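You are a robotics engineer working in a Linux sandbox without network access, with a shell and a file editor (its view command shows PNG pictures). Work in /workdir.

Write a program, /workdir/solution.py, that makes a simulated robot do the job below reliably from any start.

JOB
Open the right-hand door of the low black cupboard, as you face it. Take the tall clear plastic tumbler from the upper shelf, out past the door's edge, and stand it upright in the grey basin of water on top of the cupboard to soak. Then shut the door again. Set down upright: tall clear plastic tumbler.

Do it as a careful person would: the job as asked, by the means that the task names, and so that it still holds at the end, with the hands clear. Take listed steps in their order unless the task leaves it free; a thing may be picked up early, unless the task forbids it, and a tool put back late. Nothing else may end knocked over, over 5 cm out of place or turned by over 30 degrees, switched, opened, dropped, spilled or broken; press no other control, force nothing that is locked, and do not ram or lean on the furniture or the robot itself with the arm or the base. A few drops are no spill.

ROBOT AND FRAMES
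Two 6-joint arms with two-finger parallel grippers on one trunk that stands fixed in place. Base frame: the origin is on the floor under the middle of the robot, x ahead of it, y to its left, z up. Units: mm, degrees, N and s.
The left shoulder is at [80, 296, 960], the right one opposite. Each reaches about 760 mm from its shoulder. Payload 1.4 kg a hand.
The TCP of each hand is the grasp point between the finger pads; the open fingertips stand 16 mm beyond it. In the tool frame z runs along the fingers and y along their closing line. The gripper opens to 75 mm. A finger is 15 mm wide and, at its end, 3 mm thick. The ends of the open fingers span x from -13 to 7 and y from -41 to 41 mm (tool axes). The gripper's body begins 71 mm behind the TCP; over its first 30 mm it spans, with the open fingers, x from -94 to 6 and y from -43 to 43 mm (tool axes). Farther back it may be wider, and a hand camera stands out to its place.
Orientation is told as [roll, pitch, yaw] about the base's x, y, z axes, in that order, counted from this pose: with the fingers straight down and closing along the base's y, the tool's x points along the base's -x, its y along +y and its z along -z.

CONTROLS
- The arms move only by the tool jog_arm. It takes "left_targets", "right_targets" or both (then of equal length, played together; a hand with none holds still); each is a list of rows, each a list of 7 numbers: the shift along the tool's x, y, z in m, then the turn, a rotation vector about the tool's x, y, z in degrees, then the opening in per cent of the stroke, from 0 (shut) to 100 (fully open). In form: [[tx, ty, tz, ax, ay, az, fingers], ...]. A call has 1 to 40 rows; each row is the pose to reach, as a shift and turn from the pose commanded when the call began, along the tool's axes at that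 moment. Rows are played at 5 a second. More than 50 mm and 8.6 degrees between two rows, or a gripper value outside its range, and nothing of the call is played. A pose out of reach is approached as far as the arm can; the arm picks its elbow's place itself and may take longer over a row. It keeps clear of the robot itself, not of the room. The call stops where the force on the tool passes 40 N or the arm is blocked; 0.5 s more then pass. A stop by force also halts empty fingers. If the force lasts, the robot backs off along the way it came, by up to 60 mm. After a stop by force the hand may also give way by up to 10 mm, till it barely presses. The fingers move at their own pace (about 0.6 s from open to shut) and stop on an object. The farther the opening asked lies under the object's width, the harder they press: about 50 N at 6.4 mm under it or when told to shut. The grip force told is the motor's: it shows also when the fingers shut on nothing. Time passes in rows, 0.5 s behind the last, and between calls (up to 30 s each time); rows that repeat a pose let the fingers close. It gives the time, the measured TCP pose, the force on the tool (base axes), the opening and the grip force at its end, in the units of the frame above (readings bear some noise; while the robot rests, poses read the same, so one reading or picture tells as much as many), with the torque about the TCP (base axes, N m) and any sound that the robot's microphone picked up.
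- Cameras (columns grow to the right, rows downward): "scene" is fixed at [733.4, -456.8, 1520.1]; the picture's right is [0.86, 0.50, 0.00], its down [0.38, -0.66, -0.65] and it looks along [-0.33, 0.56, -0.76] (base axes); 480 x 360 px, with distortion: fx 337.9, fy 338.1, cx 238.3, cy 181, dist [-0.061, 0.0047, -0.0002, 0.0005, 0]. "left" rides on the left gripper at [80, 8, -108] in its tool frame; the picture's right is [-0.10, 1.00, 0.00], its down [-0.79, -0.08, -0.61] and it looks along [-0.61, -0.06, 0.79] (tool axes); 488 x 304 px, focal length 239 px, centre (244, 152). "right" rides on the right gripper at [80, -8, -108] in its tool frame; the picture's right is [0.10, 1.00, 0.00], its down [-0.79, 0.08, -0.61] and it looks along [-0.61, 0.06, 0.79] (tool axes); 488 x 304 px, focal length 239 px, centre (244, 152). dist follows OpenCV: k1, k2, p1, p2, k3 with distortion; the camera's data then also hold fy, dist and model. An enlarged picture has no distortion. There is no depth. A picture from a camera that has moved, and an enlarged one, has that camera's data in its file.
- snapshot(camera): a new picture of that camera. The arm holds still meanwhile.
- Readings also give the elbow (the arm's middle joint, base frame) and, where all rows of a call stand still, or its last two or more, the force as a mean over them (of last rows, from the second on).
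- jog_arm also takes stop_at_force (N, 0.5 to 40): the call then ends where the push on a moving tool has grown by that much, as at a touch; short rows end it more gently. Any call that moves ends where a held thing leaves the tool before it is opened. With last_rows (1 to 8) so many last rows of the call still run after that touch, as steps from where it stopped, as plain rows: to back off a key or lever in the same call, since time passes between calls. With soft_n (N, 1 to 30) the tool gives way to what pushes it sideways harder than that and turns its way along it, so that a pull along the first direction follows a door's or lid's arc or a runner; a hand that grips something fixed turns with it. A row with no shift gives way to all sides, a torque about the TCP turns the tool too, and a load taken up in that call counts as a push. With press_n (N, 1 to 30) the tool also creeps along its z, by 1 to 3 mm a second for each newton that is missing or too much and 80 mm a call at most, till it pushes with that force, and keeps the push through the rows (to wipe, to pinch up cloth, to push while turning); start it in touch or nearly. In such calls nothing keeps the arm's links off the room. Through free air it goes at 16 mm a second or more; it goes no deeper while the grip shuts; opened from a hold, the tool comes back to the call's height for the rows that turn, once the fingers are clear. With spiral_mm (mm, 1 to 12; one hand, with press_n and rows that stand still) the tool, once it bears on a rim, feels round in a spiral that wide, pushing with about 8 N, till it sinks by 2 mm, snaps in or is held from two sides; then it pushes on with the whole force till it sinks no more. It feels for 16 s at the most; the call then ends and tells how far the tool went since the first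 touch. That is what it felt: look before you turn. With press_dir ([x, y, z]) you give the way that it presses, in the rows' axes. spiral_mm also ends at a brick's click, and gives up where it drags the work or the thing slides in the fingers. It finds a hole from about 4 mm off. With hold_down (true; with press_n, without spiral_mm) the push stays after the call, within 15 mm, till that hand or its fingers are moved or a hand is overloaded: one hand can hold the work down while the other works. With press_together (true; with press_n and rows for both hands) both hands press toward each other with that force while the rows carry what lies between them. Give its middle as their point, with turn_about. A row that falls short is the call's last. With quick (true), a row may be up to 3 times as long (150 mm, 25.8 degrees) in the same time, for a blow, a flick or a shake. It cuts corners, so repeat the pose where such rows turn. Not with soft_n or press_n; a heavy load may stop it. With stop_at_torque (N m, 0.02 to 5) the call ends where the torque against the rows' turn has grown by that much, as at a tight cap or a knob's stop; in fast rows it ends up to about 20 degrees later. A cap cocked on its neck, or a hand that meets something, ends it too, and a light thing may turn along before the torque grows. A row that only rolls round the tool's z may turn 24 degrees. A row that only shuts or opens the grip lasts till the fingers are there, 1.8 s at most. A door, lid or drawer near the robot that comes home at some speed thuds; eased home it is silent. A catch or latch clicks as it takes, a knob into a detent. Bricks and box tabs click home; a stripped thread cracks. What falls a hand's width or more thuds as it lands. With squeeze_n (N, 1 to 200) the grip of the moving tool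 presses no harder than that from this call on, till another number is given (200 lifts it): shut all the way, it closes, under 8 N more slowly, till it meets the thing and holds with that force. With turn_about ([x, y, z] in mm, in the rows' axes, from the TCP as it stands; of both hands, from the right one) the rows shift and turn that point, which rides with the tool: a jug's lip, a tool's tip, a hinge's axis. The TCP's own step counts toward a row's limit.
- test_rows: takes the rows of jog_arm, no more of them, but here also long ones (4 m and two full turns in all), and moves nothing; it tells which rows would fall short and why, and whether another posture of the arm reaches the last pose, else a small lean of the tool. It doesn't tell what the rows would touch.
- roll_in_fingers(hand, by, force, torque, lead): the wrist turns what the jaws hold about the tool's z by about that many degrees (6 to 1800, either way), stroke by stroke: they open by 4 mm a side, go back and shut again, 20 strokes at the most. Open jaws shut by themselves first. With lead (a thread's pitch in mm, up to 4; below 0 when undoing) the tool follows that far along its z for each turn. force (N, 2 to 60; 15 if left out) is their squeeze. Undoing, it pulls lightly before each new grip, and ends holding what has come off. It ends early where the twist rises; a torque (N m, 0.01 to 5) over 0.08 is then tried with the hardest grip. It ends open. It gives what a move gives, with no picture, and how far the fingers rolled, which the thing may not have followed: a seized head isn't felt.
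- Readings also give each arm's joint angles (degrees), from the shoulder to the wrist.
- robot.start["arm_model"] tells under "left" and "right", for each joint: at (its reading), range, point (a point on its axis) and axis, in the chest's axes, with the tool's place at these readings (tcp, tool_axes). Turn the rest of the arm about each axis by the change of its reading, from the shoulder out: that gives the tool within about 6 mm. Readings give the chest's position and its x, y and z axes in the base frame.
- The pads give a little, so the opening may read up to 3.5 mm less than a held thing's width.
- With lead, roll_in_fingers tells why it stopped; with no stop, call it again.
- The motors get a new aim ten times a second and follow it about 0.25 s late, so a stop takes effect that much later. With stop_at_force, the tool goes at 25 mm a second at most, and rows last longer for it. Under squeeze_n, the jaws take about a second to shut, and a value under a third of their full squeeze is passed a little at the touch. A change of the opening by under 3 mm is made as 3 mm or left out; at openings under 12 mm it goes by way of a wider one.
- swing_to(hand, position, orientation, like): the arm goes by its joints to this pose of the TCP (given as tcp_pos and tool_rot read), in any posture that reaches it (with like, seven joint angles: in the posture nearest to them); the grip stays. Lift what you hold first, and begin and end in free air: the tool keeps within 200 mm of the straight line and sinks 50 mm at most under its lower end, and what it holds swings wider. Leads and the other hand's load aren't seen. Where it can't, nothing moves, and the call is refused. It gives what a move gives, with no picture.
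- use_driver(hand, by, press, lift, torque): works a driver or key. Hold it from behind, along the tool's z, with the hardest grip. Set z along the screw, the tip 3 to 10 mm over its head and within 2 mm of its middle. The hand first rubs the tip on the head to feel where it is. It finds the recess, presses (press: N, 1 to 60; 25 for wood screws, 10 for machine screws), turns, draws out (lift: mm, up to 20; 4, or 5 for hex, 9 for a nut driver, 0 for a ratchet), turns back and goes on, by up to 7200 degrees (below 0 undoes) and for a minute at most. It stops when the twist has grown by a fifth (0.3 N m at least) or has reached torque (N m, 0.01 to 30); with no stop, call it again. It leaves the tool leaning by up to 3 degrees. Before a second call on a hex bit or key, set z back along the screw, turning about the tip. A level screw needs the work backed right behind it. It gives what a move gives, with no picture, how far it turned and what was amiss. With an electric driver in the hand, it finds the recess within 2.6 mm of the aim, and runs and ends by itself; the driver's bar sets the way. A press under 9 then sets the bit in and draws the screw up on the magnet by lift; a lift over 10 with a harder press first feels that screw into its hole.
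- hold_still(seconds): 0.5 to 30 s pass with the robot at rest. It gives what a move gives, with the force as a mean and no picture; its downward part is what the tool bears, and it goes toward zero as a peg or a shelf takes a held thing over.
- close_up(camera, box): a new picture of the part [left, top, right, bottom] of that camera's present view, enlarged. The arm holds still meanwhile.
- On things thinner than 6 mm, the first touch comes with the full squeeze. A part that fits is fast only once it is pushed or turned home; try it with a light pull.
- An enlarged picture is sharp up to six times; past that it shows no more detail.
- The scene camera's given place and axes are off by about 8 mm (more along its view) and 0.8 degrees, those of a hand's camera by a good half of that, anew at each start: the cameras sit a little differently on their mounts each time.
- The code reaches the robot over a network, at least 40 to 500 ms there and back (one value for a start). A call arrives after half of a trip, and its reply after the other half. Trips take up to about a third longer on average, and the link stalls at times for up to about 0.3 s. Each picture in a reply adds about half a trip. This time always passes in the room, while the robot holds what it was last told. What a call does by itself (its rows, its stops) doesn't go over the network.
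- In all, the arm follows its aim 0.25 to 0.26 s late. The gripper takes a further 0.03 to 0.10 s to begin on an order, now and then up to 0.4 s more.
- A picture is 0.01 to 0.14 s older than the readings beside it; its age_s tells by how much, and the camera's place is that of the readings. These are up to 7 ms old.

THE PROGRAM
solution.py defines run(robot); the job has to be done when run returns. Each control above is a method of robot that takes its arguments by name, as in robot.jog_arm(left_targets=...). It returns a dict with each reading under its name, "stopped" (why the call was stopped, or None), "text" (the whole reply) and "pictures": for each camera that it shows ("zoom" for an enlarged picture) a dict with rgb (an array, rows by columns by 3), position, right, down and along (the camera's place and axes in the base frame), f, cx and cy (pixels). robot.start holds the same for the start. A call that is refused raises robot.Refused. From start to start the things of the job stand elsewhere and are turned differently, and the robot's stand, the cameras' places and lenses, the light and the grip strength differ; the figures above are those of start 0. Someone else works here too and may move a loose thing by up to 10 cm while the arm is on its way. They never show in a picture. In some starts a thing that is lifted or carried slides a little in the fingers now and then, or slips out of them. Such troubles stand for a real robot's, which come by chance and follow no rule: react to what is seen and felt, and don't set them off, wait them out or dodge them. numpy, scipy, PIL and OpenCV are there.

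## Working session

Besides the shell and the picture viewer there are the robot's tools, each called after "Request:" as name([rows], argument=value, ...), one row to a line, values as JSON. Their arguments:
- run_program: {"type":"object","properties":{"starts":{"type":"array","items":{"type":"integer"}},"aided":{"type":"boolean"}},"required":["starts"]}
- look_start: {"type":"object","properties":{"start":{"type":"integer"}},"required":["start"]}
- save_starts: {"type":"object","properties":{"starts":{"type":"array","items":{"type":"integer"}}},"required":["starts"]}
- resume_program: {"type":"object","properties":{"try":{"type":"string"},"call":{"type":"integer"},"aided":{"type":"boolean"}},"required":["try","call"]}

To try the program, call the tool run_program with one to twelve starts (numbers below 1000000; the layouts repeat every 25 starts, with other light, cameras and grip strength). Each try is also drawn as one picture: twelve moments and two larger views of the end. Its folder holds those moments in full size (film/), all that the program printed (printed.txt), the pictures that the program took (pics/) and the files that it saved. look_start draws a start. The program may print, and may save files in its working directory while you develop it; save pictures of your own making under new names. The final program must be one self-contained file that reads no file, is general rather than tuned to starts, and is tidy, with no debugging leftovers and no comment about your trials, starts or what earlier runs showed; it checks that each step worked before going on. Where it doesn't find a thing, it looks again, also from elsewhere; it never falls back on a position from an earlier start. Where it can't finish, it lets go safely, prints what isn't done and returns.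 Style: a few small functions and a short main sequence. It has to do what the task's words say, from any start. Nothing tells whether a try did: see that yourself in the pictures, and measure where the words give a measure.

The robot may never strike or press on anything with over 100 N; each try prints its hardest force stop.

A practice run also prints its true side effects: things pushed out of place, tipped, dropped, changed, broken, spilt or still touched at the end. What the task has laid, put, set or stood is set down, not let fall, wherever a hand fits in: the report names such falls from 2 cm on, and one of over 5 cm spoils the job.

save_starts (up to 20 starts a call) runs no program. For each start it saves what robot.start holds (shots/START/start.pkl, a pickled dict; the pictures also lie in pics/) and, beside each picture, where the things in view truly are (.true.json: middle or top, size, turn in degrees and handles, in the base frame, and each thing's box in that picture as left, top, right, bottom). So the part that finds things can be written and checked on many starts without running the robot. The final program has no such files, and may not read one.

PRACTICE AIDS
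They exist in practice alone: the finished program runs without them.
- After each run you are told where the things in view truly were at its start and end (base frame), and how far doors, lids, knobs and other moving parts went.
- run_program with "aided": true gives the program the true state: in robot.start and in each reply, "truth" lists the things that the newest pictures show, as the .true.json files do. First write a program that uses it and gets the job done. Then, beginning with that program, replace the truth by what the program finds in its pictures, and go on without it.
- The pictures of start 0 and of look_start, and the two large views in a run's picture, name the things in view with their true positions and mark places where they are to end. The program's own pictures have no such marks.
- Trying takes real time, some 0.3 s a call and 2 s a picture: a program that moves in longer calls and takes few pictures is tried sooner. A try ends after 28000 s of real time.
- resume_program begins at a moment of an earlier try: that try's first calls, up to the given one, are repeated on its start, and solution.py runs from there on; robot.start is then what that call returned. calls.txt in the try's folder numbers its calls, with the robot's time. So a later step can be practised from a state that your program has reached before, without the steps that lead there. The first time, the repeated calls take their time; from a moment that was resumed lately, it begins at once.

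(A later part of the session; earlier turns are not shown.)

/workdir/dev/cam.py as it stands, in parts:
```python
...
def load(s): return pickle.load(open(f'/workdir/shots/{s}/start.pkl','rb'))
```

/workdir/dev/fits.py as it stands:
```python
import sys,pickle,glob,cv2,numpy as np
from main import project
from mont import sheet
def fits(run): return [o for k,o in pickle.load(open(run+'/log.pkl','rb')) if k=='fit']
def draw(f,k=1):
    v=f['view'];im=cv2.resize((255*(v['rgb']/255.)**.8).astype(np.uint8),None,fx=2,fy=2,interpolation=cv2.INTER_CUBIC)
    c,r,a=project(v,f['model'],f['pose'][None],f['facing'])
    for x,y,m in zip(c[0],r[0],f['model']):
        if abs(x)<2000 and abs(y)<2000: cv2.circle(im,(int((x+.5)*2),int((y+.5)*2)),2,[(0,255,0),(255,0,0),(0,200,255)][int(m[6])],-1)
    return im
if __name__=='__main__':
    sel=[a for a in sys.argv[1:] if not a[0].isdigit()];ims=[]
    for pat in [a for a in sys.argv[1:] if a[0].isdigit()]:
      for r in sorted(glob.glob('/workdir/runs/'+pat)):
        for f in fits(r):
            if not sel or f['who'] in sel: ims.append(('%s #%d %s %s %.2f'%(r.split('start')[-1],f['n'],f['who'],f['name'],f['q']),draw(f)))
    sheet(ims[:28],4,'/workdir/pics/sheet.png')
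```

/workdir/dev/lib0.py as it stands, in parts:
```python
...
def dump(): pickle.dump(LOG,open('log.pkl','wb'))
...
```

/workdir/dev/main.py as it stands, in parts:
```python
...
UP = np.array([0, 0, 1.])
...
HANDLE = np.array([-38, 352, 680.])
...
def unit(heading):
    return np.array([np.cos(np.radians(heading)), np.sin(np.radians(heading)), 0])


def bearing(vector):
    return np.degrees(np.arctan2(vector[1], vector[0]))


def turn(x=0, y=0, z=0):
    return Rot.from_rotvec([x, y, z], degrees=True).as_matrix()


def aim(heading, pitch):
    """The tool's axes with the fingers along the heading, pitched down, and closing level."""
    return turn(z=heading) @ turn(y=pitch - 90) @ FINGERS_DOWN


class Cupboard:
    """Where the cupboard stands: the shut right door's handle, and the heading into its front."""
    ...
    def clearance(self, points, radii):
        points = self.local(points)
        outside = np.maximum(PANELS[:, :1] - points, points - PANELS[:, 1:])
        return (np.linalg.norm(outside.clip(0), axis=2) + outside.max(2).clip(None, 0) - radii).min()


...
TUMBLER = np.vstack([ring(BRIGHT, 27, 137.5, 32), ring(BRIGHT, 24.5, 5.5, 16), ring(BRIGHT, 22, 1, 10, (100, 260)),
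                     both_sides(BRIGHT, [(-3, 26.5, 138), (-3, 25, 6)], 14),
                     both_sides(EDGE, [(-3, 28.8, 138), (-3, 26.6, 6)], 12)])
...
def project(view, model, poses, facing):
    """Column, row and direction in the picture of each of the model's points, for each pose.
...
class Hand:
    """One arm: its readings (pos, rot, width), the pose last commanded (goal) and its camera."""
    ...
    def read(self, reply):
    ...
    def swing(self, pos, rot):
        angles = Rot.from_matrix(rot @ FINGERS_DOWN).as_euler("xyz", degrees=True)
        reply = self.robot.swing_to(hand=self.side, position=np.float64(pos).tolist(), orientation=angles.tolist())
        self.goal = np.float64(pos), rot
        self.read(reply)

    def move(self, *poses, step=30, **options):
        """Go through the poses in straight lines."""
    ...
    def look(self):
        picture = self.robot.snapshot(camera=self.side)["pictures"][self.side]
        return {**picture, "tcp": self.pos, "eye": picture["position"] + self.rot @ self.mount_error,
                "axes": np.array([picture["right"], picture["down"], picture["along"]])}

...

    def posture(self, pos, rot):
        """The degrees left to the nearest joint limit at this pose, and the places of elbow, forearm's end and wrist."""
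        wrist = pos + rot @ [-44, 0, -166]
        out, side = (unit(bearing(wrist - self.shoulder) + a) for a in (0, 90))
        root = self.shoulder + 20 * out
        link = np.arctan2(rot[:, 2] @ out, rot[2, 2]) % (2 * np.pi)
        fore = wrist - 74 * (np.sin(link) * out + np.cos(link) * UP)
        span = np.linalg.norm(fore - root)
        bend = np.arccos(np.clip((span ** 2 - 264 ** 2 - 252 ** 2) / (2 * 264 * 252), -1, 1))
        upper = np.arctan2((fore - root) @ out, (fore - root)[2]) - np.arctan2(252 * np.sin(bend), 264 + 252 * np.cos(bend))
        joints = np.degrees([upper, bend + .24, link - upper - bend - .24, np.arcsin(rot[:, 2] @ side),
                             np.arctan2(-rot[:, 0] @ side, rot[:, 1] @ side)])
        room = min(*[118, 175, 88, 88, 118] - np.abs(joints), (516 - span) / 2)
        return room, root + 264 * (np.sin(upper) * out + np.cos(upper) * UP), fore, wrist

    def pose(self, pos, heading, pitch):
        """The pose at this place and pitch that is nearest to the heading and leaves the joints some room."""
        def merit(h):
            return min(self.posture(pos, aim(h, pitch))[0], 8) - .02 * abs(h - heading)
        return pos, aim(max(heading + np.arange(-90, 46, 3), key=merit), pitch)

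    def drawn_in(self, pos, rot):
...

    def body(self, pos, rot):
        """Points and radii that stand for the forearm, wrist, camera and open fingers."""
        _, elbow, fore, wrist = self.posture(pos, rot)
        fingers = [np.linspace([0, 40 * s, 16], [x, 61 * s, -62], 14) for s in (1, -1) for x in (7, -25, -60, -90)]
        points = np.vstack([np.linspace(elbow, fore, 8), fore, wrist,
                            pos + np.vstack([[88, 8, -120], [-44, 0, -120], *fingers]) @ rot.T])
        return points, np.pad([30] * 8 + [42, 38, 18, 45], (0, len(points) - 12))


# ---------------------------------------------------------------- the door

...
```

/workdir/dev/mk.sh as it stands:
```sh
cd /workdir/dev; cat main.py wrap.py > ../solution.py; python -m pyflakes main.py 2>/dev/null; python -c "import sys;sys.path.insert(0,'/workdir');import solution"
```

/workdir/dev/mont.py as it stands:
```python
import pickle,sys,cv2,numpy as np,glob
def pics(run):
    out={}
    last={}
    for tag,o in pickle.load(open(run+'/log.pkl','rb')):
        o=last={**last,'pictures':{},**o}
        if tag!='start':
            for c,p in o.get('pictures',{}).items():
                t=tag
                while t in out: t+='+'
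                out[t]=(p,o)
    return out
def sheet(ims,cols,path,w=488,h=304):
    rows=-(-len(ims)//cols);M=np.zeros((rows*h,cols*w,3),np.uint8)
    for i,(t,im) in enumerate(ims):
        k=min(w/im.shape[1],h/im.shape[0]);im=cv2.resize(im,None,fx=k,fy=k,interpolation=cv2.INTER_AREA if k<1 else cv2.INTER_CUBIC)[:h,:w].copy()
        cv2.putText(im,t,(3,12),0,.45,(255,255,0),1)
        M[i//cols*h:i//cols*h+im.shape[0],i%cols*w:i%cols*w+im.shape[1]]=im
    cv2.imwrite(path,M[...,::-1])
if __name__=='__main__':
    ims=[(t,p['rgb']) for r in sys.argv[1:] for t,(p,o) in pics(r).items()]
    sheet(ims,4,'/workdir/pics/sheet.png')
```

View /workdir/pics/sheet.png

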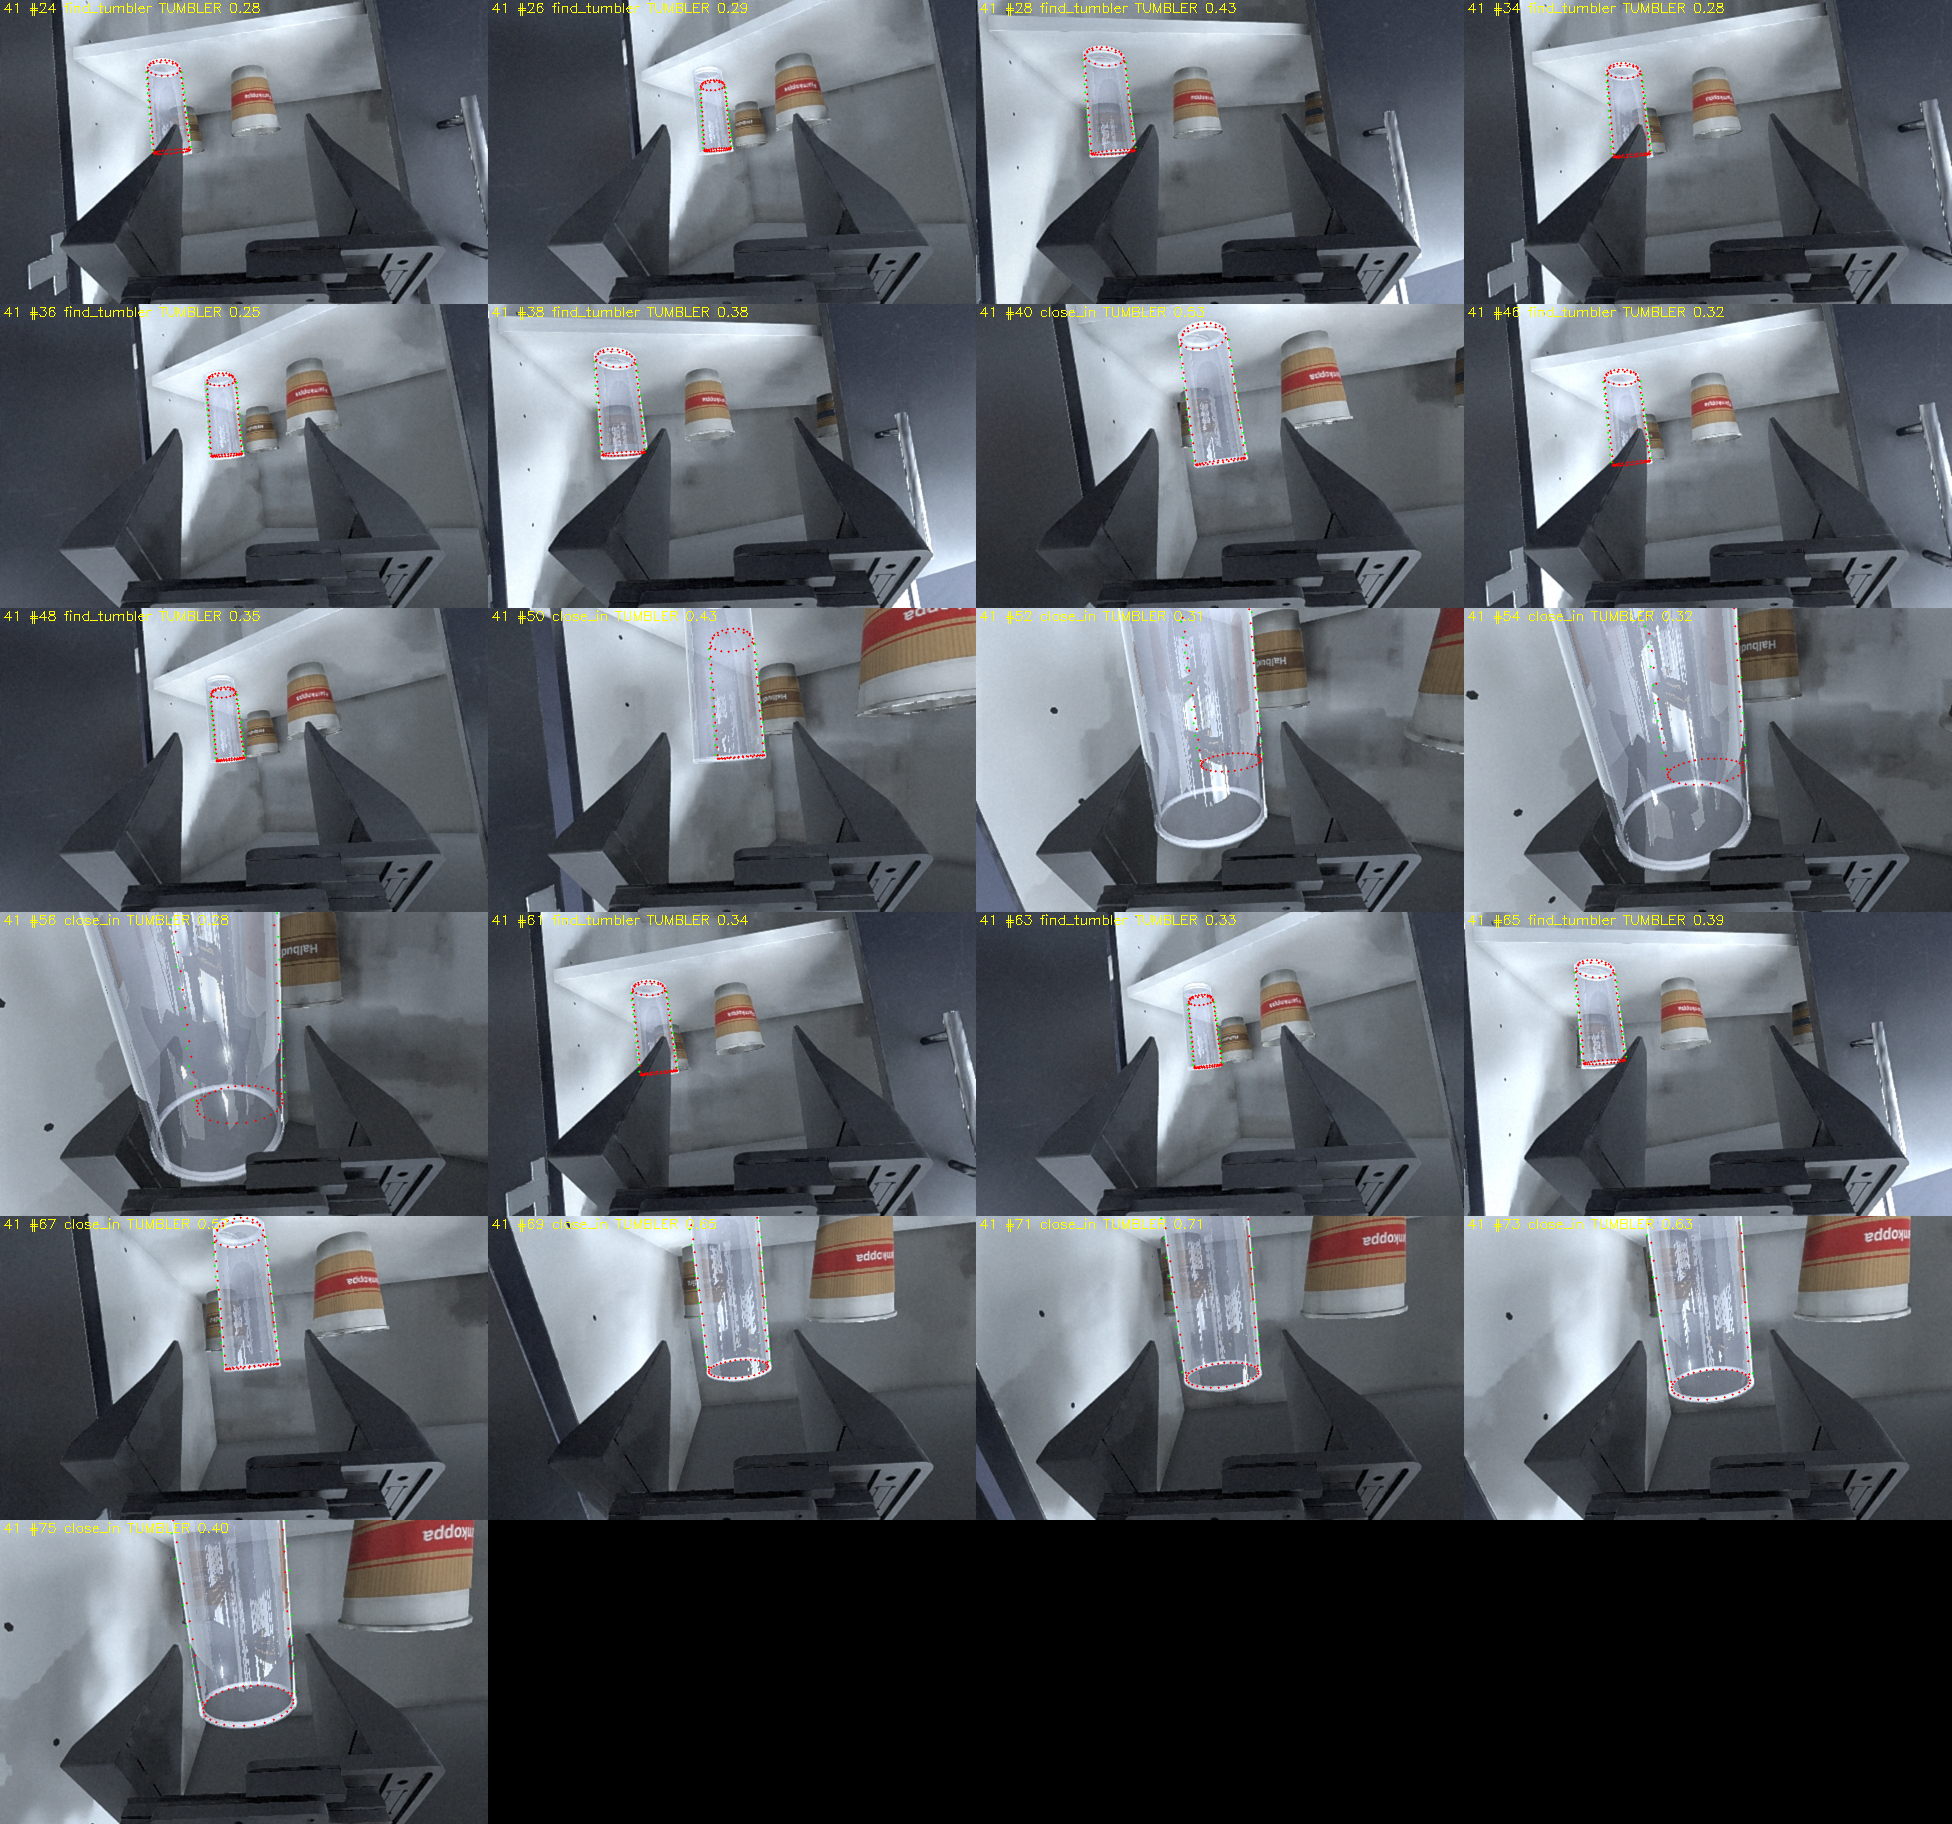

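```bash
cd /workdir; cat > solution.py <<'E'
import cv2
def run(robot):
    o=robot.snapshot(camera='scene');cv2.imwrite('a.png',o['pictures']['scene']['rgb'][...,::-1])
    p=o['pictures']['scene'];import numpy as np
    d=np.array([430,80,740])-p['position'];c=p['cx']+p['f']*d@p['right']/(d@p['along']);r=p['cy']+p['f']*d@p['down']/(d@p['along'])
    o=robot.close_up(camera='scene',box=[int(c-80),int(r-60),int(c+80),int(r+60)]);z=o['pictures']['zoom']['rgb']
    o=robot.snapshot(camera='right');q=o['pictures']['right']['rgb']
    z=cv2.resize(z,(960,720));q=cv2.resize(q,(960,598))
    cv2.imwrite('b.png',(255*(np.vstack([z,q])[...,::-1]/255)**.7).astype('uint8'))
E
```

```text
(no output)
```

Request:
resume_program(try="015_start41", call=41)

```text
start 41: the program ran to its end; ended at 58 s after 3 calls; force stops 0; side effects: cupboard door2 is still touched; picture: runs/016_start41/film.png
truly, at the start (base frame, mm): right black cupboard door middle [498.0, 259.0, 441.0], turned to 0.0 degrees (shut 0.0, open 108.0); water basin top [610.0, 298.0, 804.0], turned -4.0 degrees; carton right flap middle [467.0, 504.0, 994.0], turned to -0.0 degrees (shut 0.0, open 200.0); carton front flap middle [397.0, 537.0, 998.0], turned to -0.0 degrees (shut 0.0, open 200.0); water basin middle [610.0, 298.0, 829.0], turned -4.0 degrees; spares carton middle [431.0, 559.0, 896.0], turned -57.0 degrees; carton back flap middle [465.0, 581.0, 998.0], turned to -0.0 degrees (shut 0.0, open 200.0)
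truly, at the end (base frame, mm): right black cupboard door middle [484.0, -19.0, 441.0], turned to 88.9 degrees (shut 0.0, open 108.0); water basin top [610.0, 298.0, 804.0], turned -4.0 degrees; paper cup middle [568.0, 400.0, 505.0], turned -68.0 degrees; water basin middle [610.0, 298.0, 829.0], turned -4.0 degrees
truly, parts that move: right black cupboard door turns from 0 (shut) to 108 (open) degrees: 0 at the start, 0 to 88.9 on the way, 88.9 at the end; carton right flap turns from 0 (shut) to 200 (open) degrees: -0 at the start, -0 to -0 on the way, -0 at the end; carton front flap turns from 0 (shut) to 200 (open) degrees: -0 at the start, -0 to -0 on the way, -0 at the end; carton back flap turns from 0 (shut) to 200 (open) degrees: -0 at the start, -0 to -0 on the way, -0 at the end; left black cupboard door turns from 0 (shut) to 108 (open) degrees: 0 at the start, 0 to 0 on the way, 0 at the end
```

View /workdir/runs/016_start41/b.png

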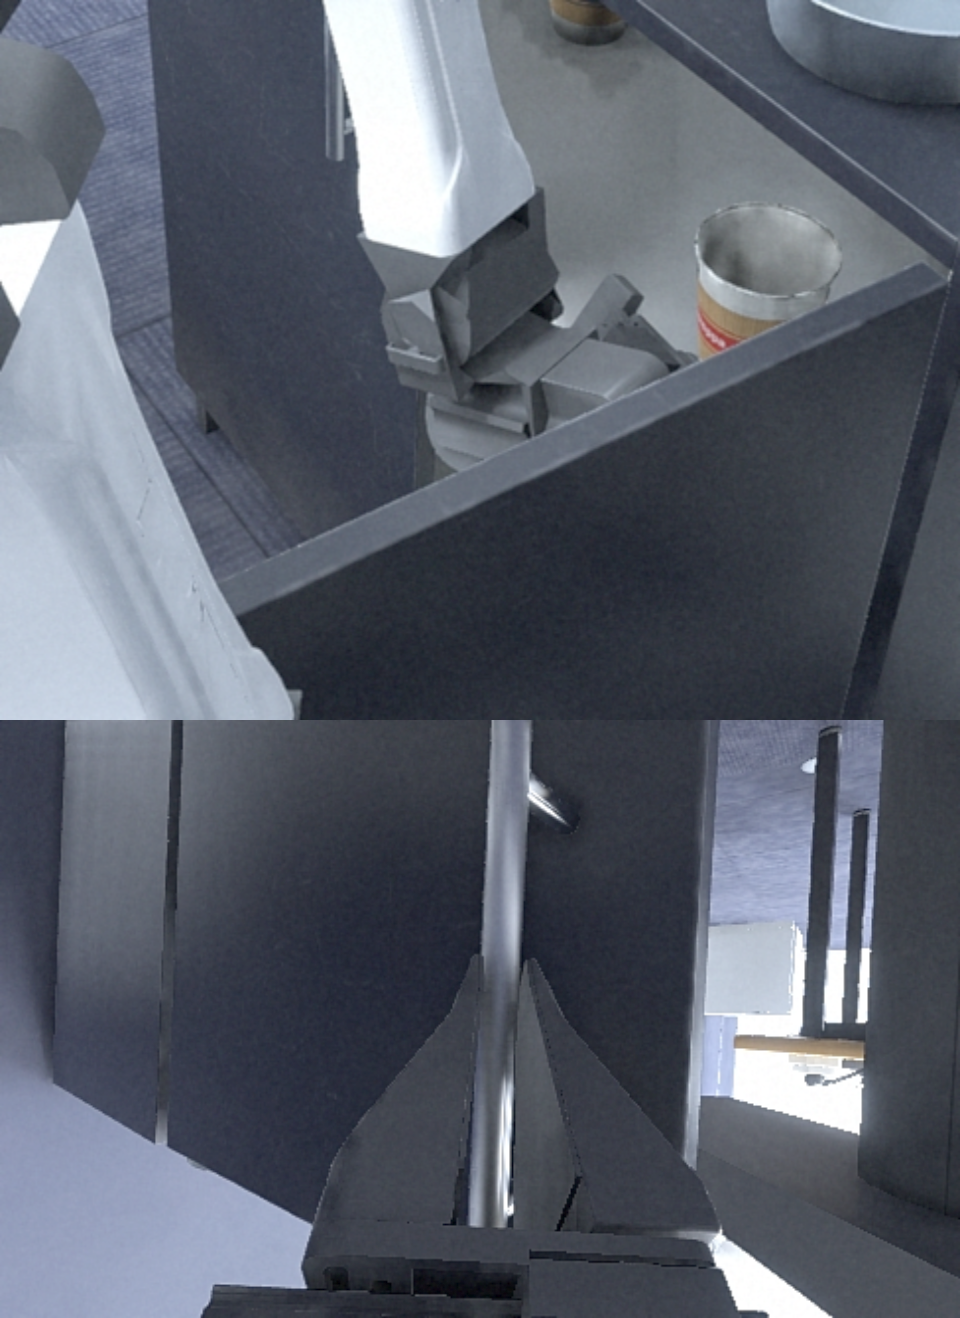

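```bash
cd /workdir/dev; sh mk.sh; python - <<'E'
import pickle,glob
for r in sorted(glob.glob('/workdir/runs/01[345]*')):
    L=[x for x in pickle.load(open(r+'/log.pkl','rb')) if x[0]!='fit']
    for i,(k,o) in enumerate(L):
        for l in o['text'].split('\n'):
            if not any(l.startswith(p) for p in('time','left_','right_','chest','left joints','right joints','stops so','heard: click','left hand out','stopped in')) and k!='snapshot': print(r[-11:],i+1,l[:150],o['left_tcp_pos'],o['left_joint angles'])
E
cat kin.py | head -50
```

```text
/013_start9 49 heard: thud [572.7, 22.8, 970.7] [28.5, 50.0, 0.0, 40.9, 50.7, 90.7, 1.4]
015_start33 31 the left forearm leant on something, up to 5 N [419.6, 387.7, 564.4] [7.2, 82.8, 0.0, 107.4, -30.0, 154.5, 70.1]
015_start33 33 the left forearm leant on something, up to 19 N [436.2, 391.2, 569.1] [5.9, 83.0, 0.0, 108.5, -41.5, 152.4, 59.2]
015_start33 35 the left forearm leant on something, up to 25 N [434.3, 392.9, 568.9] [5.7, 83.0, 0.0, 109.0, -42.2, 152.2, 59.0]
015_start33 36 the left forearm leant on something, up to 22 N [407.0, 404.3, 574.6] [4.1, 80.5, 0.0, 114.0, -40.8, 151.9, 59.2]
015_start33 37 the left forearm leant on something, up to 15 N [384.6, 304.2, 587.1] [18.2, 71.6, 0.0, 110.2, 3.6, 142.5, 96.0]
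015_start41 29 the left forearm leant on something, up to 13 N [503.6, 164.5, 582.9] [30.4, 80.3, 0.0, 83.8, -1.0, 143.0, 70.7]
015_start41 39 the left forearm leant on something, up to 7 N [513.0, 168.9, 577.8] [29.3, 81.8, 0.0, 81.9, -3.0, 142.4, 66.2]
015_start41 41 the left forearm leant on something, up to 14 N [518.8, 172.8, 574.2] [29.1, 83.5, 0.0, 80.9, -5.9, 144.3, 64.2]
015_start44 33 the left forearm leant on something, up to 9 N [446.2, 349.7, 564.7] [13.0, 84.1, 0.0, 94.4, -4.7, 156.9, 86.3]
015_start44 35 the left forearm leant on something, up to 12 N [440.9, 352.3, 564.4] [12.9, 84.1, 0.0, 95.1, -4.2, 157.0, 87.0]
015_start44 36 the left forearm leant on something, up to 12 N [433.6, 359.3, 583.1] [12.0, 79.8, 0.0, 99.3, -2.8, 156.8, 87.0]
015_start44 37 the left forearm leant on something, up to 6 N [415.9, 252.3, 588.2] [25.5, 74.9, 0.0, 98.3, 15.8, 144.4, 103.7]
import numpy as np, pickle
from scipy.spatial.transform import Rotation as Rot
from scipy.optimize import least_squares
R0=np.diag([-1.,1,-1])
def rpy2R(r): return Rot.from_euler('xyz',r,degrees=True).as_matrix()@R0
def R2rpy(R): return Rot.from_matrix(R@R0).as_euler('xyz',degrees=True)
def rod(a,t):
    K=np.array([[0,-a[2],a[1]],[a[2],0,-a[0]],[-a[1],a[0],0]])
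    return np.eye(3)+np.sin(t)*K+(1-np.cos(t))*K@K
class Arm:
    def __init__(s,start,h):
        m=start['arm_model'][h]; s.J=[0,1,3,4,5,6]
        s.at=np.array(m['at'])[s.J]; s.rng=np.array(m['range'])[s.J]
        c=np.array(start['chest position'])
        s.pt=np.array(m['point'])[s.J]+c; s.ax=np.array(m['axis'])[s.J]; s.ax/=np.linalg.norm(s.ax,axis=1)[:,None]
        s.tcp=np.array(m['tcp'])+c; s.R=np.array(m['tool_axes']).T
    def fk(s,q,full=False):
        R=np.eye(3);t=np.zeros(3);P=[];A=[]
        for p,a,d in zip(s.pt,s.ax,np.radians(np.array(q)-s.at)):
            P.append(R@p+t);A.append(R@a)
            r=rod(a,d); t=R@(p-r@p)+t; R=R@r
        if full: return R@s.tcp+t,R@s.R,np.array(P),np.array(A)
        return R@s.tcp+t,R@s.R
    def ik(s,p,R,q0=None,margin=0):
        q=np.array(s.at if q0 is None else q0,float)
        for i in range(60):
            a,B,P,A=s.fk(q,True)
            e=np.r_[p-a,200*Rot.from_matrix(R@B.T).as_rotvec()]
            if np.linalg.norm(e)<.2: break
            J=np.vstack([np.cross(A,a-P).T,200*A.T])
            d=np.degrees(np.linalg.solve(J.T@J+100*np.eye(6),J.T@e))
            d*=min(1,20/np.abs(d).max())
            q=np.clip(q+d,s.rng[:,0]+margin,s.rng[:,1]-margin)
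        return q,np.linalg.norm(e)
def aim(head,down,roll=0):
    "tool z at compass heading head, pitched down by down"
    return Rot.from_euler('ZY',[head,down-90],degrees=True).as_matrix()@R0@Rot.from_euler('z',roll,degrees=True).as_matrix()
if __name__=='__main__':
    st=pickle.load(open('../shots/0/start.pkl','rb'))
    L=Arm(st,'left');Rr=Arm(st,'right')
    print(rpy2R(st['left_tool_rot']),L.R)
    np.set_printoptions(precision=0,suppress=True,linewidth=200)
    for piv in [(598,77),(633,112),(633,41),(704,41),(704,-29),(775,-29)]:
        print('piv',piv)
        for nm,A in(('L',L),('R',Rr)):
          for th in range(0,106,15):
            a=np.radians(135+th);u=np.array([np.cos(a),np.sin(a),0]);n=np.array([-u[1],u[0],0])
            h=np.r_[piv,700]+352*u+38*n
            out=''
            for down in (30,45,60):
```

```bash
cd /workdir/dev; python - <<'E'
import pickle,glob,numpy as np
rows=[]
for r in sorted(glob.glob('/workdir/runs/01[345]*')):
    L=[x for x in pickle.load(open(r+'/log.pkl','rb')) if x[0]!='fit']
    last=None
    for i,(k,o) in enumerate(L):
        if k=='snapshot':continue
        q=o['left_joint angles']
        if q[5]>132 and (last is None or np.abs(np.subtract(q,last)).max()>1): rows.append((q[5],q[4],q[6],r[-7:],i+1,o['left_tcp_pos'],[l[-12:] for l in o['text'].split('\n') if 'leant' in l]))
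        last=q
import matplotlib;matplotlib.use('Agg');import matplotlib.pyplot as plt
fig,ax=plt.subplots(1,2,figsize=(13,6))
for a,j in zip(ax,(1,2)):
    for x in rows:
        a.plot(x[0],x[j],'ro' if x[-1] else 'b.');a.text(x[0],x[j],x[3].split('t')[-1],fontsize=7)
    a.set_xlabel('q6');a.set_ylabel('q5' if j==1 else 'q7')
plt.tight_layout();plt.savefig('/workdir/pics/q.png',dpi=90)
E
```

```text
Traceback (most recent call last):
  File "<stdin>", line 11, in <module>
ModuleNotFoundError: No module named 'matplotlib'
```

View /workdir/pics/q.png

```text
The path /workdir/pics/q.png does not exist. Please provide a valid path.
```

```bash
cd /workdir/dev; cat > lean.py <<'E'
import pickle,glob,numpy as np,cv2,sys
rows=[]
for r in sorted(glob.glob('/workdir/runs/0*/log.pkl')):
    if int(r.split('/')[-2][:3])<13: continue
    L=[x for x in pickle.load(open(r,'rb')) if x[0]!='fit']
    last=None
    for i,(k,o) in enumerate(L):
        if 'left_joint angles' not in o:continue
        q=o['left_joint angles']
        if q[5]>125 and (last is None or np.abs(np.subtract(q,last)).max()>1): rows.append((q[5],q[4],q[6],r.split('start')[1].split('/')[0],i+1,o['left_tcp_pos'],[l[-12:] for l in o['text'].split('\n') if 'leant' in l]))
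        last=q
im=np.full((600,1400,3),255,np.uint8)
for k,(j,lo,hi) in enumerate(((1,-60,40),(2,20,125))):
    P=lambda a,b:(int(k*700+40+(a-125)*15),int(570-(b-lo)/(hi-lo)*550))
    for a in range(125,170,5): cv2.line(im,P(a,lo),P(a,hi),(220,)*3);cv2.putText(im,str(a),(P(a,lo)[0]-10,590),0,.4,0)
    for b in range(lo,hi,10): cv2.line(im,P(125,b),P(165,b),(220,)*3);cv2.putText(im,str(b),(k*700+5,P(125,b)[1]),0,.4,0)
    for x in rows: c=(0,0,255) if x[-1] else (200,80,0);cv2.circle(im,P(x[0],x[j]),4 if x[-1] else 2,c,-1);cv2.putText(im,x[3],P(x[0]+.3,x[j]),0,.35,c)
cv2.imwrite('/workdir/pics/q.png',im)
E
python lean.py
```

```text
(no output)
```

View /workdir/pics/q.png

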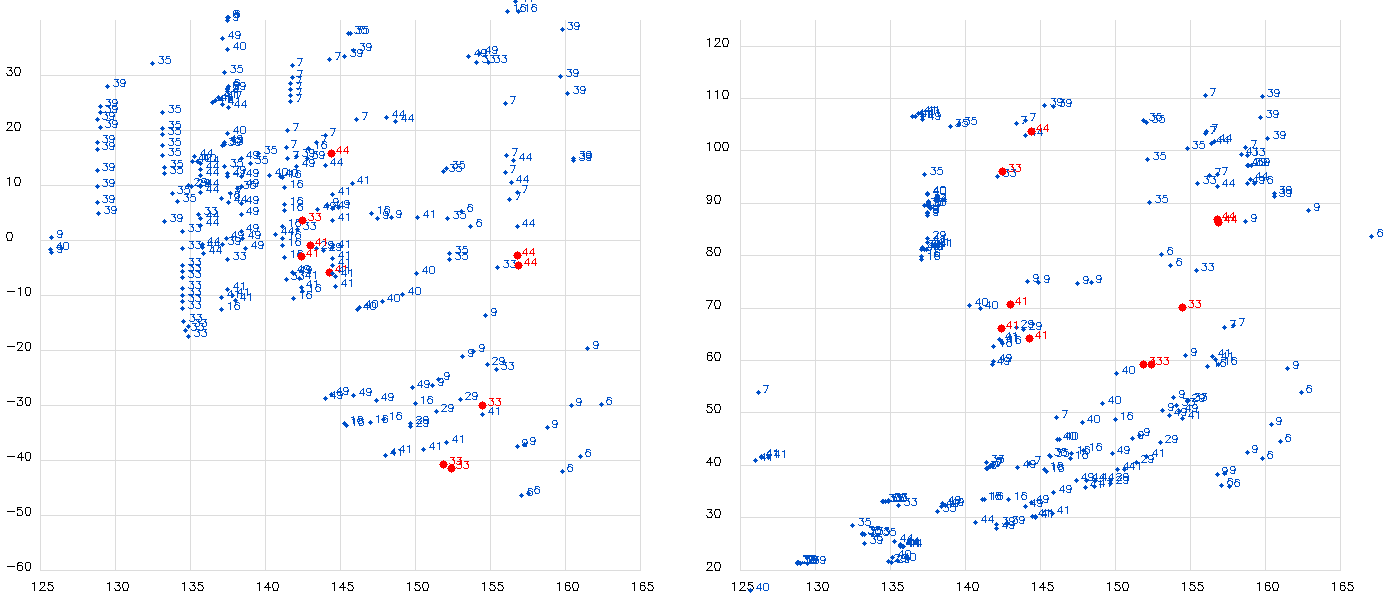

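```bash
cd /workdir; cat dev/main.py > solution.py; cat >> solution.py <<'E'

import pickle
def run(robot):
    L,R=Hand(robot,'left'),Hand(robot,'right');out=[]
    L.swing((400,300,1020),aim(0,60))
    R.swing((270,-30,1120),aim(85,20))
    for pos,rot in (((400,300,1020),aim(0,60)),((400,300,1060),aim(0,20))):
        L.move((np.array(pos,float),rot));out.append((L.pos,L.rot,L.posture(L.pos,L.rot),R.look()))
    R.move((np.array([300,-30,1130.]),aim(85,40)))
    for pos,rot in (((400,300,1020),aim(0,60)),((360,300,1000),aim(0,90))):
        L.move((np.array(pos,float),rot));out.append((L.pos,L.rot,L.posture(L.pos,L.rot),R.look()))
    pickle.dump(out,open('arm.pkl','wb'))
E
```

```text
(no output)
```

Request:
run_program(starts=[20], aided=true)

```text
start 20: the program ran to its end; ended at 11 s after 11 calls; force stops 0; side effects: none; picture: runs/017_start20/film.png
truly, at the start (base frame, mm): right black cupboard door middle [640.0, 118.0, 441.0], turned to 0.0 degrees (shut 0.0, open 108.0); water basin top [744.0, 249.0, 804.0], turned 137.0 degrees; carton front flap middle [539.0, 395.0, 998.0], turned to -0.0 degrees (shut 0.0, open 200.0); carton right flap middle [608.0, 363.0, 994.0], turned to -0.0 degrees (shut 0.0, open 200.0); spares carton middle [573.0, 417.0, 896.0], turned -57.0 degrees; carton back flap middle [607.0, 440.0, 998.0], turned to -0.0 degrees (shut 0.0, open 200.0)
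truly, at the end (base frame, mm): right black cupboard door middle [640.0, 118.0, 441.0], turned to 0.0 degrees (shut 0.0, open 108.0); water basin top [744.0, 249.0, 804.0], turned 137.0 degrees; carton front flap middle [539.0, 395.0, 998.0], turned to -0.0 degrees (shut 0.0, open 200.0); carton right flap middle [608.0, 363.0, 994.0], turned to -0.0 degrees (shut 0.0, open 200.0); spares carton middle [573.0, 417.0, 896.0], turned -57.0 degrees; carton back flap middle [607.0, 440.0, 998.0], turned to -0.0 degrees (shut 0.0, open 200.0); water basin middle [744.0, 249.0, 829.0], turned 137.0 degrees
truly, parts that move: right black cupboard door turns from 0 (shut) to 108 (open) degrees: 0 at the start, 0 to 0 on the way, 0 at the end; carton front flap turns from 0 (shut) to 200 (open) degrees: -0 at the start, -0 to -0 on the way, -0 at the end; carton right flap turns from 0 (shut) to 200 (open) degrees: -0 at the start, -0 to -0 on the way, -0 at the end; carton back flap turns from 0 (shut) to 200 (open) degrees: -0 at the start, -0 to -0 on the way, -0 at the end; carton left flap turns from 0 (shut) to 200 (open) degrees: -0 at the start, -0 to -0 on the way, -0 at the end
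```

```bash
cd /workdir/dev; sh mk.sh; cat > t21.py <<'E'
import pickle,numpy as np,cv2
out=pickle.load(open('/workdir/runs/017_start20/arm.pkl','rb'));ims=[]
for pos,rot,(room,elbow,fore,wrist),v in out[2:]:
    xs=np.arange(0,600,.667);zs=np.arange(1400,940,-.667);X,Z=np.meshgrid(xs,zs)
    P=np.stack([X,np.full_like(X,290),Z],-1)-v['eye'];c=P@v['axes'].T
    im=cv2.remap(v['rgb'],np.float32(v['cx']+v['f']*c[...,0]/c[...,2]),np.float32(v['cy']+v['f']*c[...,1]/c[...,2]),cv2.INTER_CUBIC)[...,::-1].copy()
    im=(255*(im/255)**.7).astype(np.uint8)
    p=lambda a:(int(a[0]*1.5),int((1400-a[2])*1.5))
    for x in range(0,600,50):
        for z in range(950,1400,50): cv2.circle(im,p((x,0,z)),1,(0,255,255),-1)
    pts=[(80,0,960),elbow,fore,wrist,wrist+166*rot[:,2],pos]
    for a,b in zip(pts,pts[1:]): cv2.line(im,p(a),p(b),(0,0,255),1);cv2.circle(im,p(b),3,(0,0,255),-1)
    ims.append(im)
cv2.imwrite('/workdir/pics/q.png',np.hstack(ims))
E
python t21.py
```

```text
(no output)
```

View /workdir/pics/q.png

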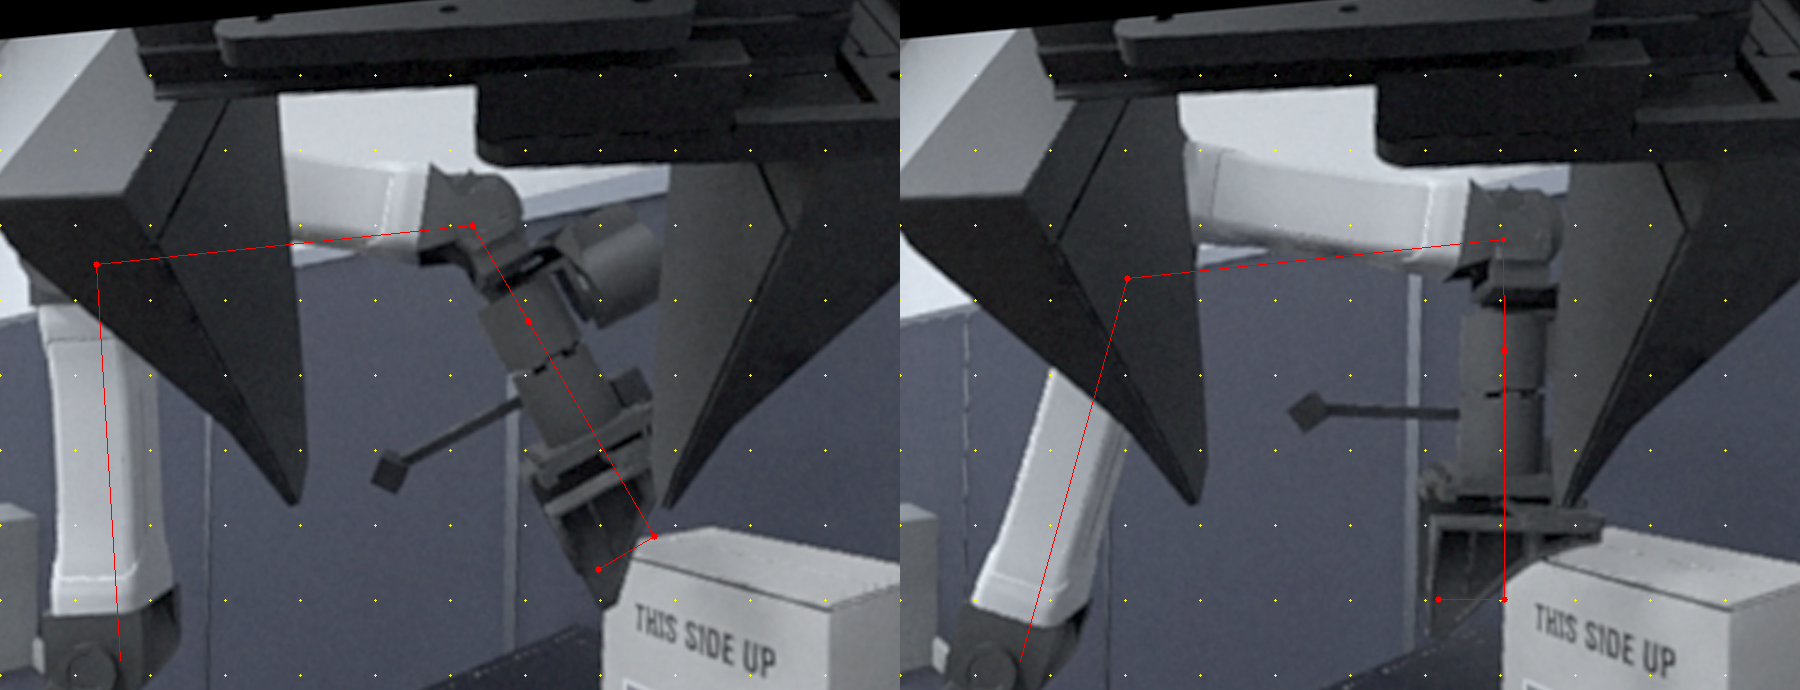

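```bash
cd /workdir/dev; python - <<'E'
s=open('main.py').read()
a=s.index('    def posture(self'); b=s.index('    def pose(self')
s=s[:a]+'''    def posture(self, pos, rot):
        """The degrees left to the nearest joint limit at this pose, and points along the forearm and the wrist's motor."""
        wrist = pos + rot @ [-44, 0, -166]
        out, side = (unit(bearing(wrist - self.shoulder) + a) for a in (0, 90))

        def ray(tilt):
            return np.sin(tilt) * out + np.cos(tilt) * UP

        root = self.shoulder + 20 * out
        link = np.arctan2(rot[:, 2] @ out, rot[2, 2]) % (2 * np.pi)
        fore = wrist - 74 * ray(link)
        span = np.linalg.norm(fore - root)
        bend = np.arccos(np.clip((span ** 2 - 264 ** 2 - 252 ** 2) / (2 * 264 * 252), -1, 1))
        upper = np.arctan2((fore - root) @ out, (fore - root)[2]) - np.arctan2(252 * np.sin(bend), 264 + 252 * np.cos(bend))
        joints = np.degrees([upper, bend + .24, link - upper - bend - .24, np.arcsin(rot[:, 2] @ side),
                             np.arctan2(-rot[:, 0] @ side, rot[:, 1] @ side)])
        room = min(*[118, 175, 88, 88, 118] - np.abs(joints), (516 - span) / 2)
        return room, np.vstack([np.linspace(fore - 245 * ray(upper + bend + .24), fore, 12),
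                                np.linspace(wrist, wrist + 80 * ray(link - np.pi / 2), 3)])

'''+s[b:]
a=s.index('    def body(self'); b=s.index('# ---------------------------------------------------------------- the door')
s=s[:a]+'''    def body(self, pos, rot):
        """Points and radii that stand for the forearm, wrist, camera and open fingers."""
        fingers = [np.linspace([0, 40 * s, 16], [x, 61 * s, -62], 14) for s in (1, -1) for x in (7, -25, -60, -90)]
        points = np.vstack([self.posture(pos, rot)[1], pos + np.vstack([[-44, 0, -120], [88, 8, -120], *fingers]) @ rot.T])
        return points, np.pad([38] * 16 + [18], (0, len(points) - 17))


'''+s[b:]
open('main.py','w').write(s)
E
cat > lean2.py <<'E'
import pickle,glob,sys
from main import *
np.set_printoptions(suppress=True,precision=0,linewidth=200)
class Rb: start=pickle.load(open('/workdir/shots/0/start.pkl','rb'))
H=Hand(Rb,'left');rows=[]
for r in sorted(glob.glob('/workdir/runs/0*/log.pkl')):
    if int(r.split('/')[-2][:3])<int(sys.argv[1]): continue
    A=pickle.load(open(r,'rb'));L=[x for x in A if x[0]!='fit']
    T=[t for k,o in A if k=='fit' and o['truth'] for t in o['truth'] if t['name'].startswith('right black') and 'pivot' in t]
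    if not T: continue
    C=Cupboard(np.r_[T[0]['pivot'][:2],0]+turn(z=45)@HANDLE,45);last=None
    for i,(k,o) in enumerate(L):
        if 'left_joint angles' not in o or o['left_tcp_pos'][2]>800:continue
        if o['left_tcp_pos']==last: continue
        last=o['left_tcp_pos'];H.read({**o,'stopped':None});P,R=H.body(H.pos,H.rot)
        rows.append((min(C.clearance(P[:12],R[:12]),C.clearance(P[12:15],R[12:15])),C.clearance(P[:12],R[:12]),C.clearance(P[12:15],R[12:15]),C.clearance(P[15:],R[15:]),r.split('/')[-2],i+1,[l[-12:] for l in o['text'].split('\n') if 'leant' in l]))
for x in sorted(rows)[:int(sys.argv[2])]: print('fore %.0f motor %.0f hand %.0f'%x[1:4],*x[4:])
E
python lean2.py 13 45
```

```text
fore 28 motor -7 hand 47 015_start41 53 []
fore 90 motor -6 hand 45 015_start41 39 ['g, up to 7 N']
fore 92 motor -6 hand 44 015_start41 42 []
fore 92 motor -6 hand 44 015_start41 41 [', up to 14 N']
fore 24 motor -5 hand 40 015_start41 57 []
fore 24 motor -5 hand 40 015_start41 55 []
fore 90 motor -5 hand 47 015_start41 29 [', up to 13 N']
fore 91 motor -4 hand 48 015_start41 30 []
fore 96 motor -3 hand 41 015_start41 66 []
fore 98 motor 1 hand 49 015_start41 78 []
fore 102 motor 2 hand 44 014_start16 27 []
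fore 104 motor 6 hand 52 014_start16 39 []
fore 30 motor 8 hand 75 015_start40 36 []
fore 10 motor 26 hand 31 015_start33 35 [', up to 25 N']
fore 11 motor 26 hand 33 015_start33 33 [', up to 19 N']
fore 49 motor 12 hand 60 015_start41 51 []
fore 115 motor 12 hand 42 015_start41 68 []
fore 114 motor 12 hand 41 014_start16 29 []
fore 13 motor 22 hand 5 015_start33 36 [', up to 22 N']
fore 14 motor 43 hand 21 015_start33 31 ['g, up to 5 N']
fore 15 motor 48 hand 4 015_start44 36 [', up to 12 N']
fore 32 motor 16 hand 85 015_start40 35 []
fore 32 motor 17 hand 85 015_start40 33 []
fore 95 motor 18 hand 42 014_start16 31 []
fore 120 motor 18 hand 55 015_start49 29 []
fore 18 motor 64 hand 12 015_start44 33 ['g, up to 9 N']
fore 19 motor 66 hand 7 015_start44 35 [', up to 12 N']
fore 87 motor 20 hand 42 014_start16 33 []
fore 20 motor 73 hand 6 015_start44 31 []
fore 77 motor 21 hand 62 015_start41 49 []
fore 108 motor 21 hand 45 015_start41 70 []
fore 21 motor 54 hand 13 015_start33 29 []
fore 72 motor 22 hand 42 014_start16 37 []
fore 22 motor 56 hand 5 015_start39 36 []
fore 95 motor 23 hand 45 015_start41 72 []
fore 73 motor 24 hand 43 014_start16 35 []
fore 125 motor 24 hand 62 015_start49 41 []
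fore 25 motor 82 hand 7 015_start39 35 []
fore 25 motor 83 hand 7 015_start39 33 []
fore 26 motor 59 hand 1 014_start7 36 []
fore 73 motor 27 hand 49 014_start16 38 []
fore 131 motor 27 hand 47 015_start49 31 []
fore 27 motor 85 hand 0 014_start7 35 []
fore 27 motor 84 hand 1 014_start7 33 []
fore 77 motor 27 hand 45 015_start41 74 []
```

```bash
cd /workdir/dev; sed -n 1,25p plan2.py; sed -n 1,30p data.py; ls
```

```text
from plan import *
import itertools,sys
BASE=np.array([60,300,960.])
def unit(h): return np.array([np.cos(np.radians(h)),np.sin(np.radians(h)),0])
def RZ(h): return Rot.from_euler('z',h,degrees=True).as_matrix()
# cupboard axes: x inwards, y to the left, from the hinge
WALLS=np.array([[[0,399,80],[18,800,800]],[[-45,438,585],[0,452,757]],[[18,0,780],[420,800,800]],[[0,0,0],[420,18,800]],[[-400,-18,80],[0,10,800]],[[25,0,431],[420,800,449]]],float)
NAMES='ldoor lh top side door shelf'.split()
def body(pos,rot,width):
    room,elbow,fore,wrist,q=posture(BASE,pos,rot)
    pts=[np.linspace(elbow,fore,8),[wrist,fore],pos+np.array([[88,8,-120],[-44,0,-120]])@rot.T]
    rad=[30]*8+[38,42,18,45]
    f=np.vstack([np.linspace([0,s*(width/2+3),16],[x,s*(width/2+24),-62],14) for s in(1,-1) for x in (7,-90)])
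    return room,np.vstack(pts+[pos+f@rot.T]),np.r_[rad,np.zeros(len(f))]
def gap(P,r,hinge,yaw,boxes=WALLS):
    C=(P-hinge)@RZ(yaw)
    d=np.maximum(boxes[:,:1]-C,C-boxes[:,1:]);d=np.linalg.norm(d.clip(0),axis=2)+d.max(2).clip(None,0)-r
    return d.min(),np.unravel_index(d.argmin(),d.shape)
def choose(hinge,yaw,t,pitches=(10,15,20,25),w=64,back=110):
    best=[]
    for h,p in itertools.product(range(int(yaw)-60,int(yaw)+61,3),pitches):
        R=aim(h,p);sc=[]
        for b in (0,back):
            room,P,r=body(t-b*unit(h),R,w);g,i=gap(P,r,hinge,yaw);sc+=[(room*1.5,'room'),(g,NAMES[i[0]]+str(i[1]))]
        best.append((min(min(sc)[0],25)-.03*abs(h-yaw)-.1*abs(p-20),h,p,min(sc)))
from mont import *
from ov import *
def allruns(pat='../runs/0[01]*_start*'):
    out={}
    for r in sorted(glob.glob(pat)):
        try: P=pics(r)
        except Exception: continue
        s=int(r.split('start')[-1])
        if 'r_over' in P: out[s]=P
    return out
def tr(o,name):
    for t in o.get('truth',[]):
        if name in t['name']: return t
def circ(c,r,z,n=24):
    a=np.linspace(0,2*np.pi,n+1);P=np.c_[c[0]+r*np.cos(a),c[1]+r*np.sin(a),np.full(n+1,z)]
    return list(zip(P[:-1],P[1:]))
an1.py
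an2.py
an3.py
an4.py
an5.py
calib.py
cam.py
col.py
col2.py
data.py
e1.py
e2.py
e3.py
e4.py
e5.py
fits.py
gs.py
kin.py
lean.py
lean2.py
lib0.py
main.py
main_v1.py
mk.sh
mont.py
o1.txt
o2.txt
ov.py
plan.py
plan2.py
rep.py
t1.py
t2.py
t20.py
t21.py
t3.py
t4.py
t5.py
t6.py
t7.py
t8.py
tr.py
tv.py
vis.py
wrap.py
```

```bash
cd /workdir/dev; sed -i 's/np.pad(\[38\] \* 16 + \[18\]/np.pad([57] * 12 + [38] * 4 + [18]/' main.py; cat > t22.py <<'E'
from main import *
from fits import fits
import glob
ims=[]
for r,ns in(('015_start41',(24,48,50)),('015_start49',(24,26)),('014_start16',(24,)),('015_start40',(24,))):
    for f in fits('/workdir/runs/'+r):
        if f['n'] in ns and f['name']=='TUMBLER':
            c,w,_=project(f['view'],TUMBLER,f['pose'][None],True);x=int(c.mean());y=max(int(w.mean()),75)
            rgb=f['view']['rgb'][y-75:y+75,x-45:x+45].astype(np.float32)
            L=np.log(cv2.GaussianBlur(rgb,(0,0),.8)+15);ch=L[...,2]-(L[...,0]+L[...,1])/2
            ch=((ch-np.median(ch))*900+100).clip(0,255)
            ims.append(cv2.resize(np.vstack([rgb[...,::-1],np.dstack([ch]*3)]),None,fx=3,fy=3,interpolation=cv2.INTER_CUBIC))
cv2.imwrite('/workdir/pics/q.png',np.hstack(ims).clip(0,255).astype('uint8'))
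E
python t22.py
```

```text
(no output)
```

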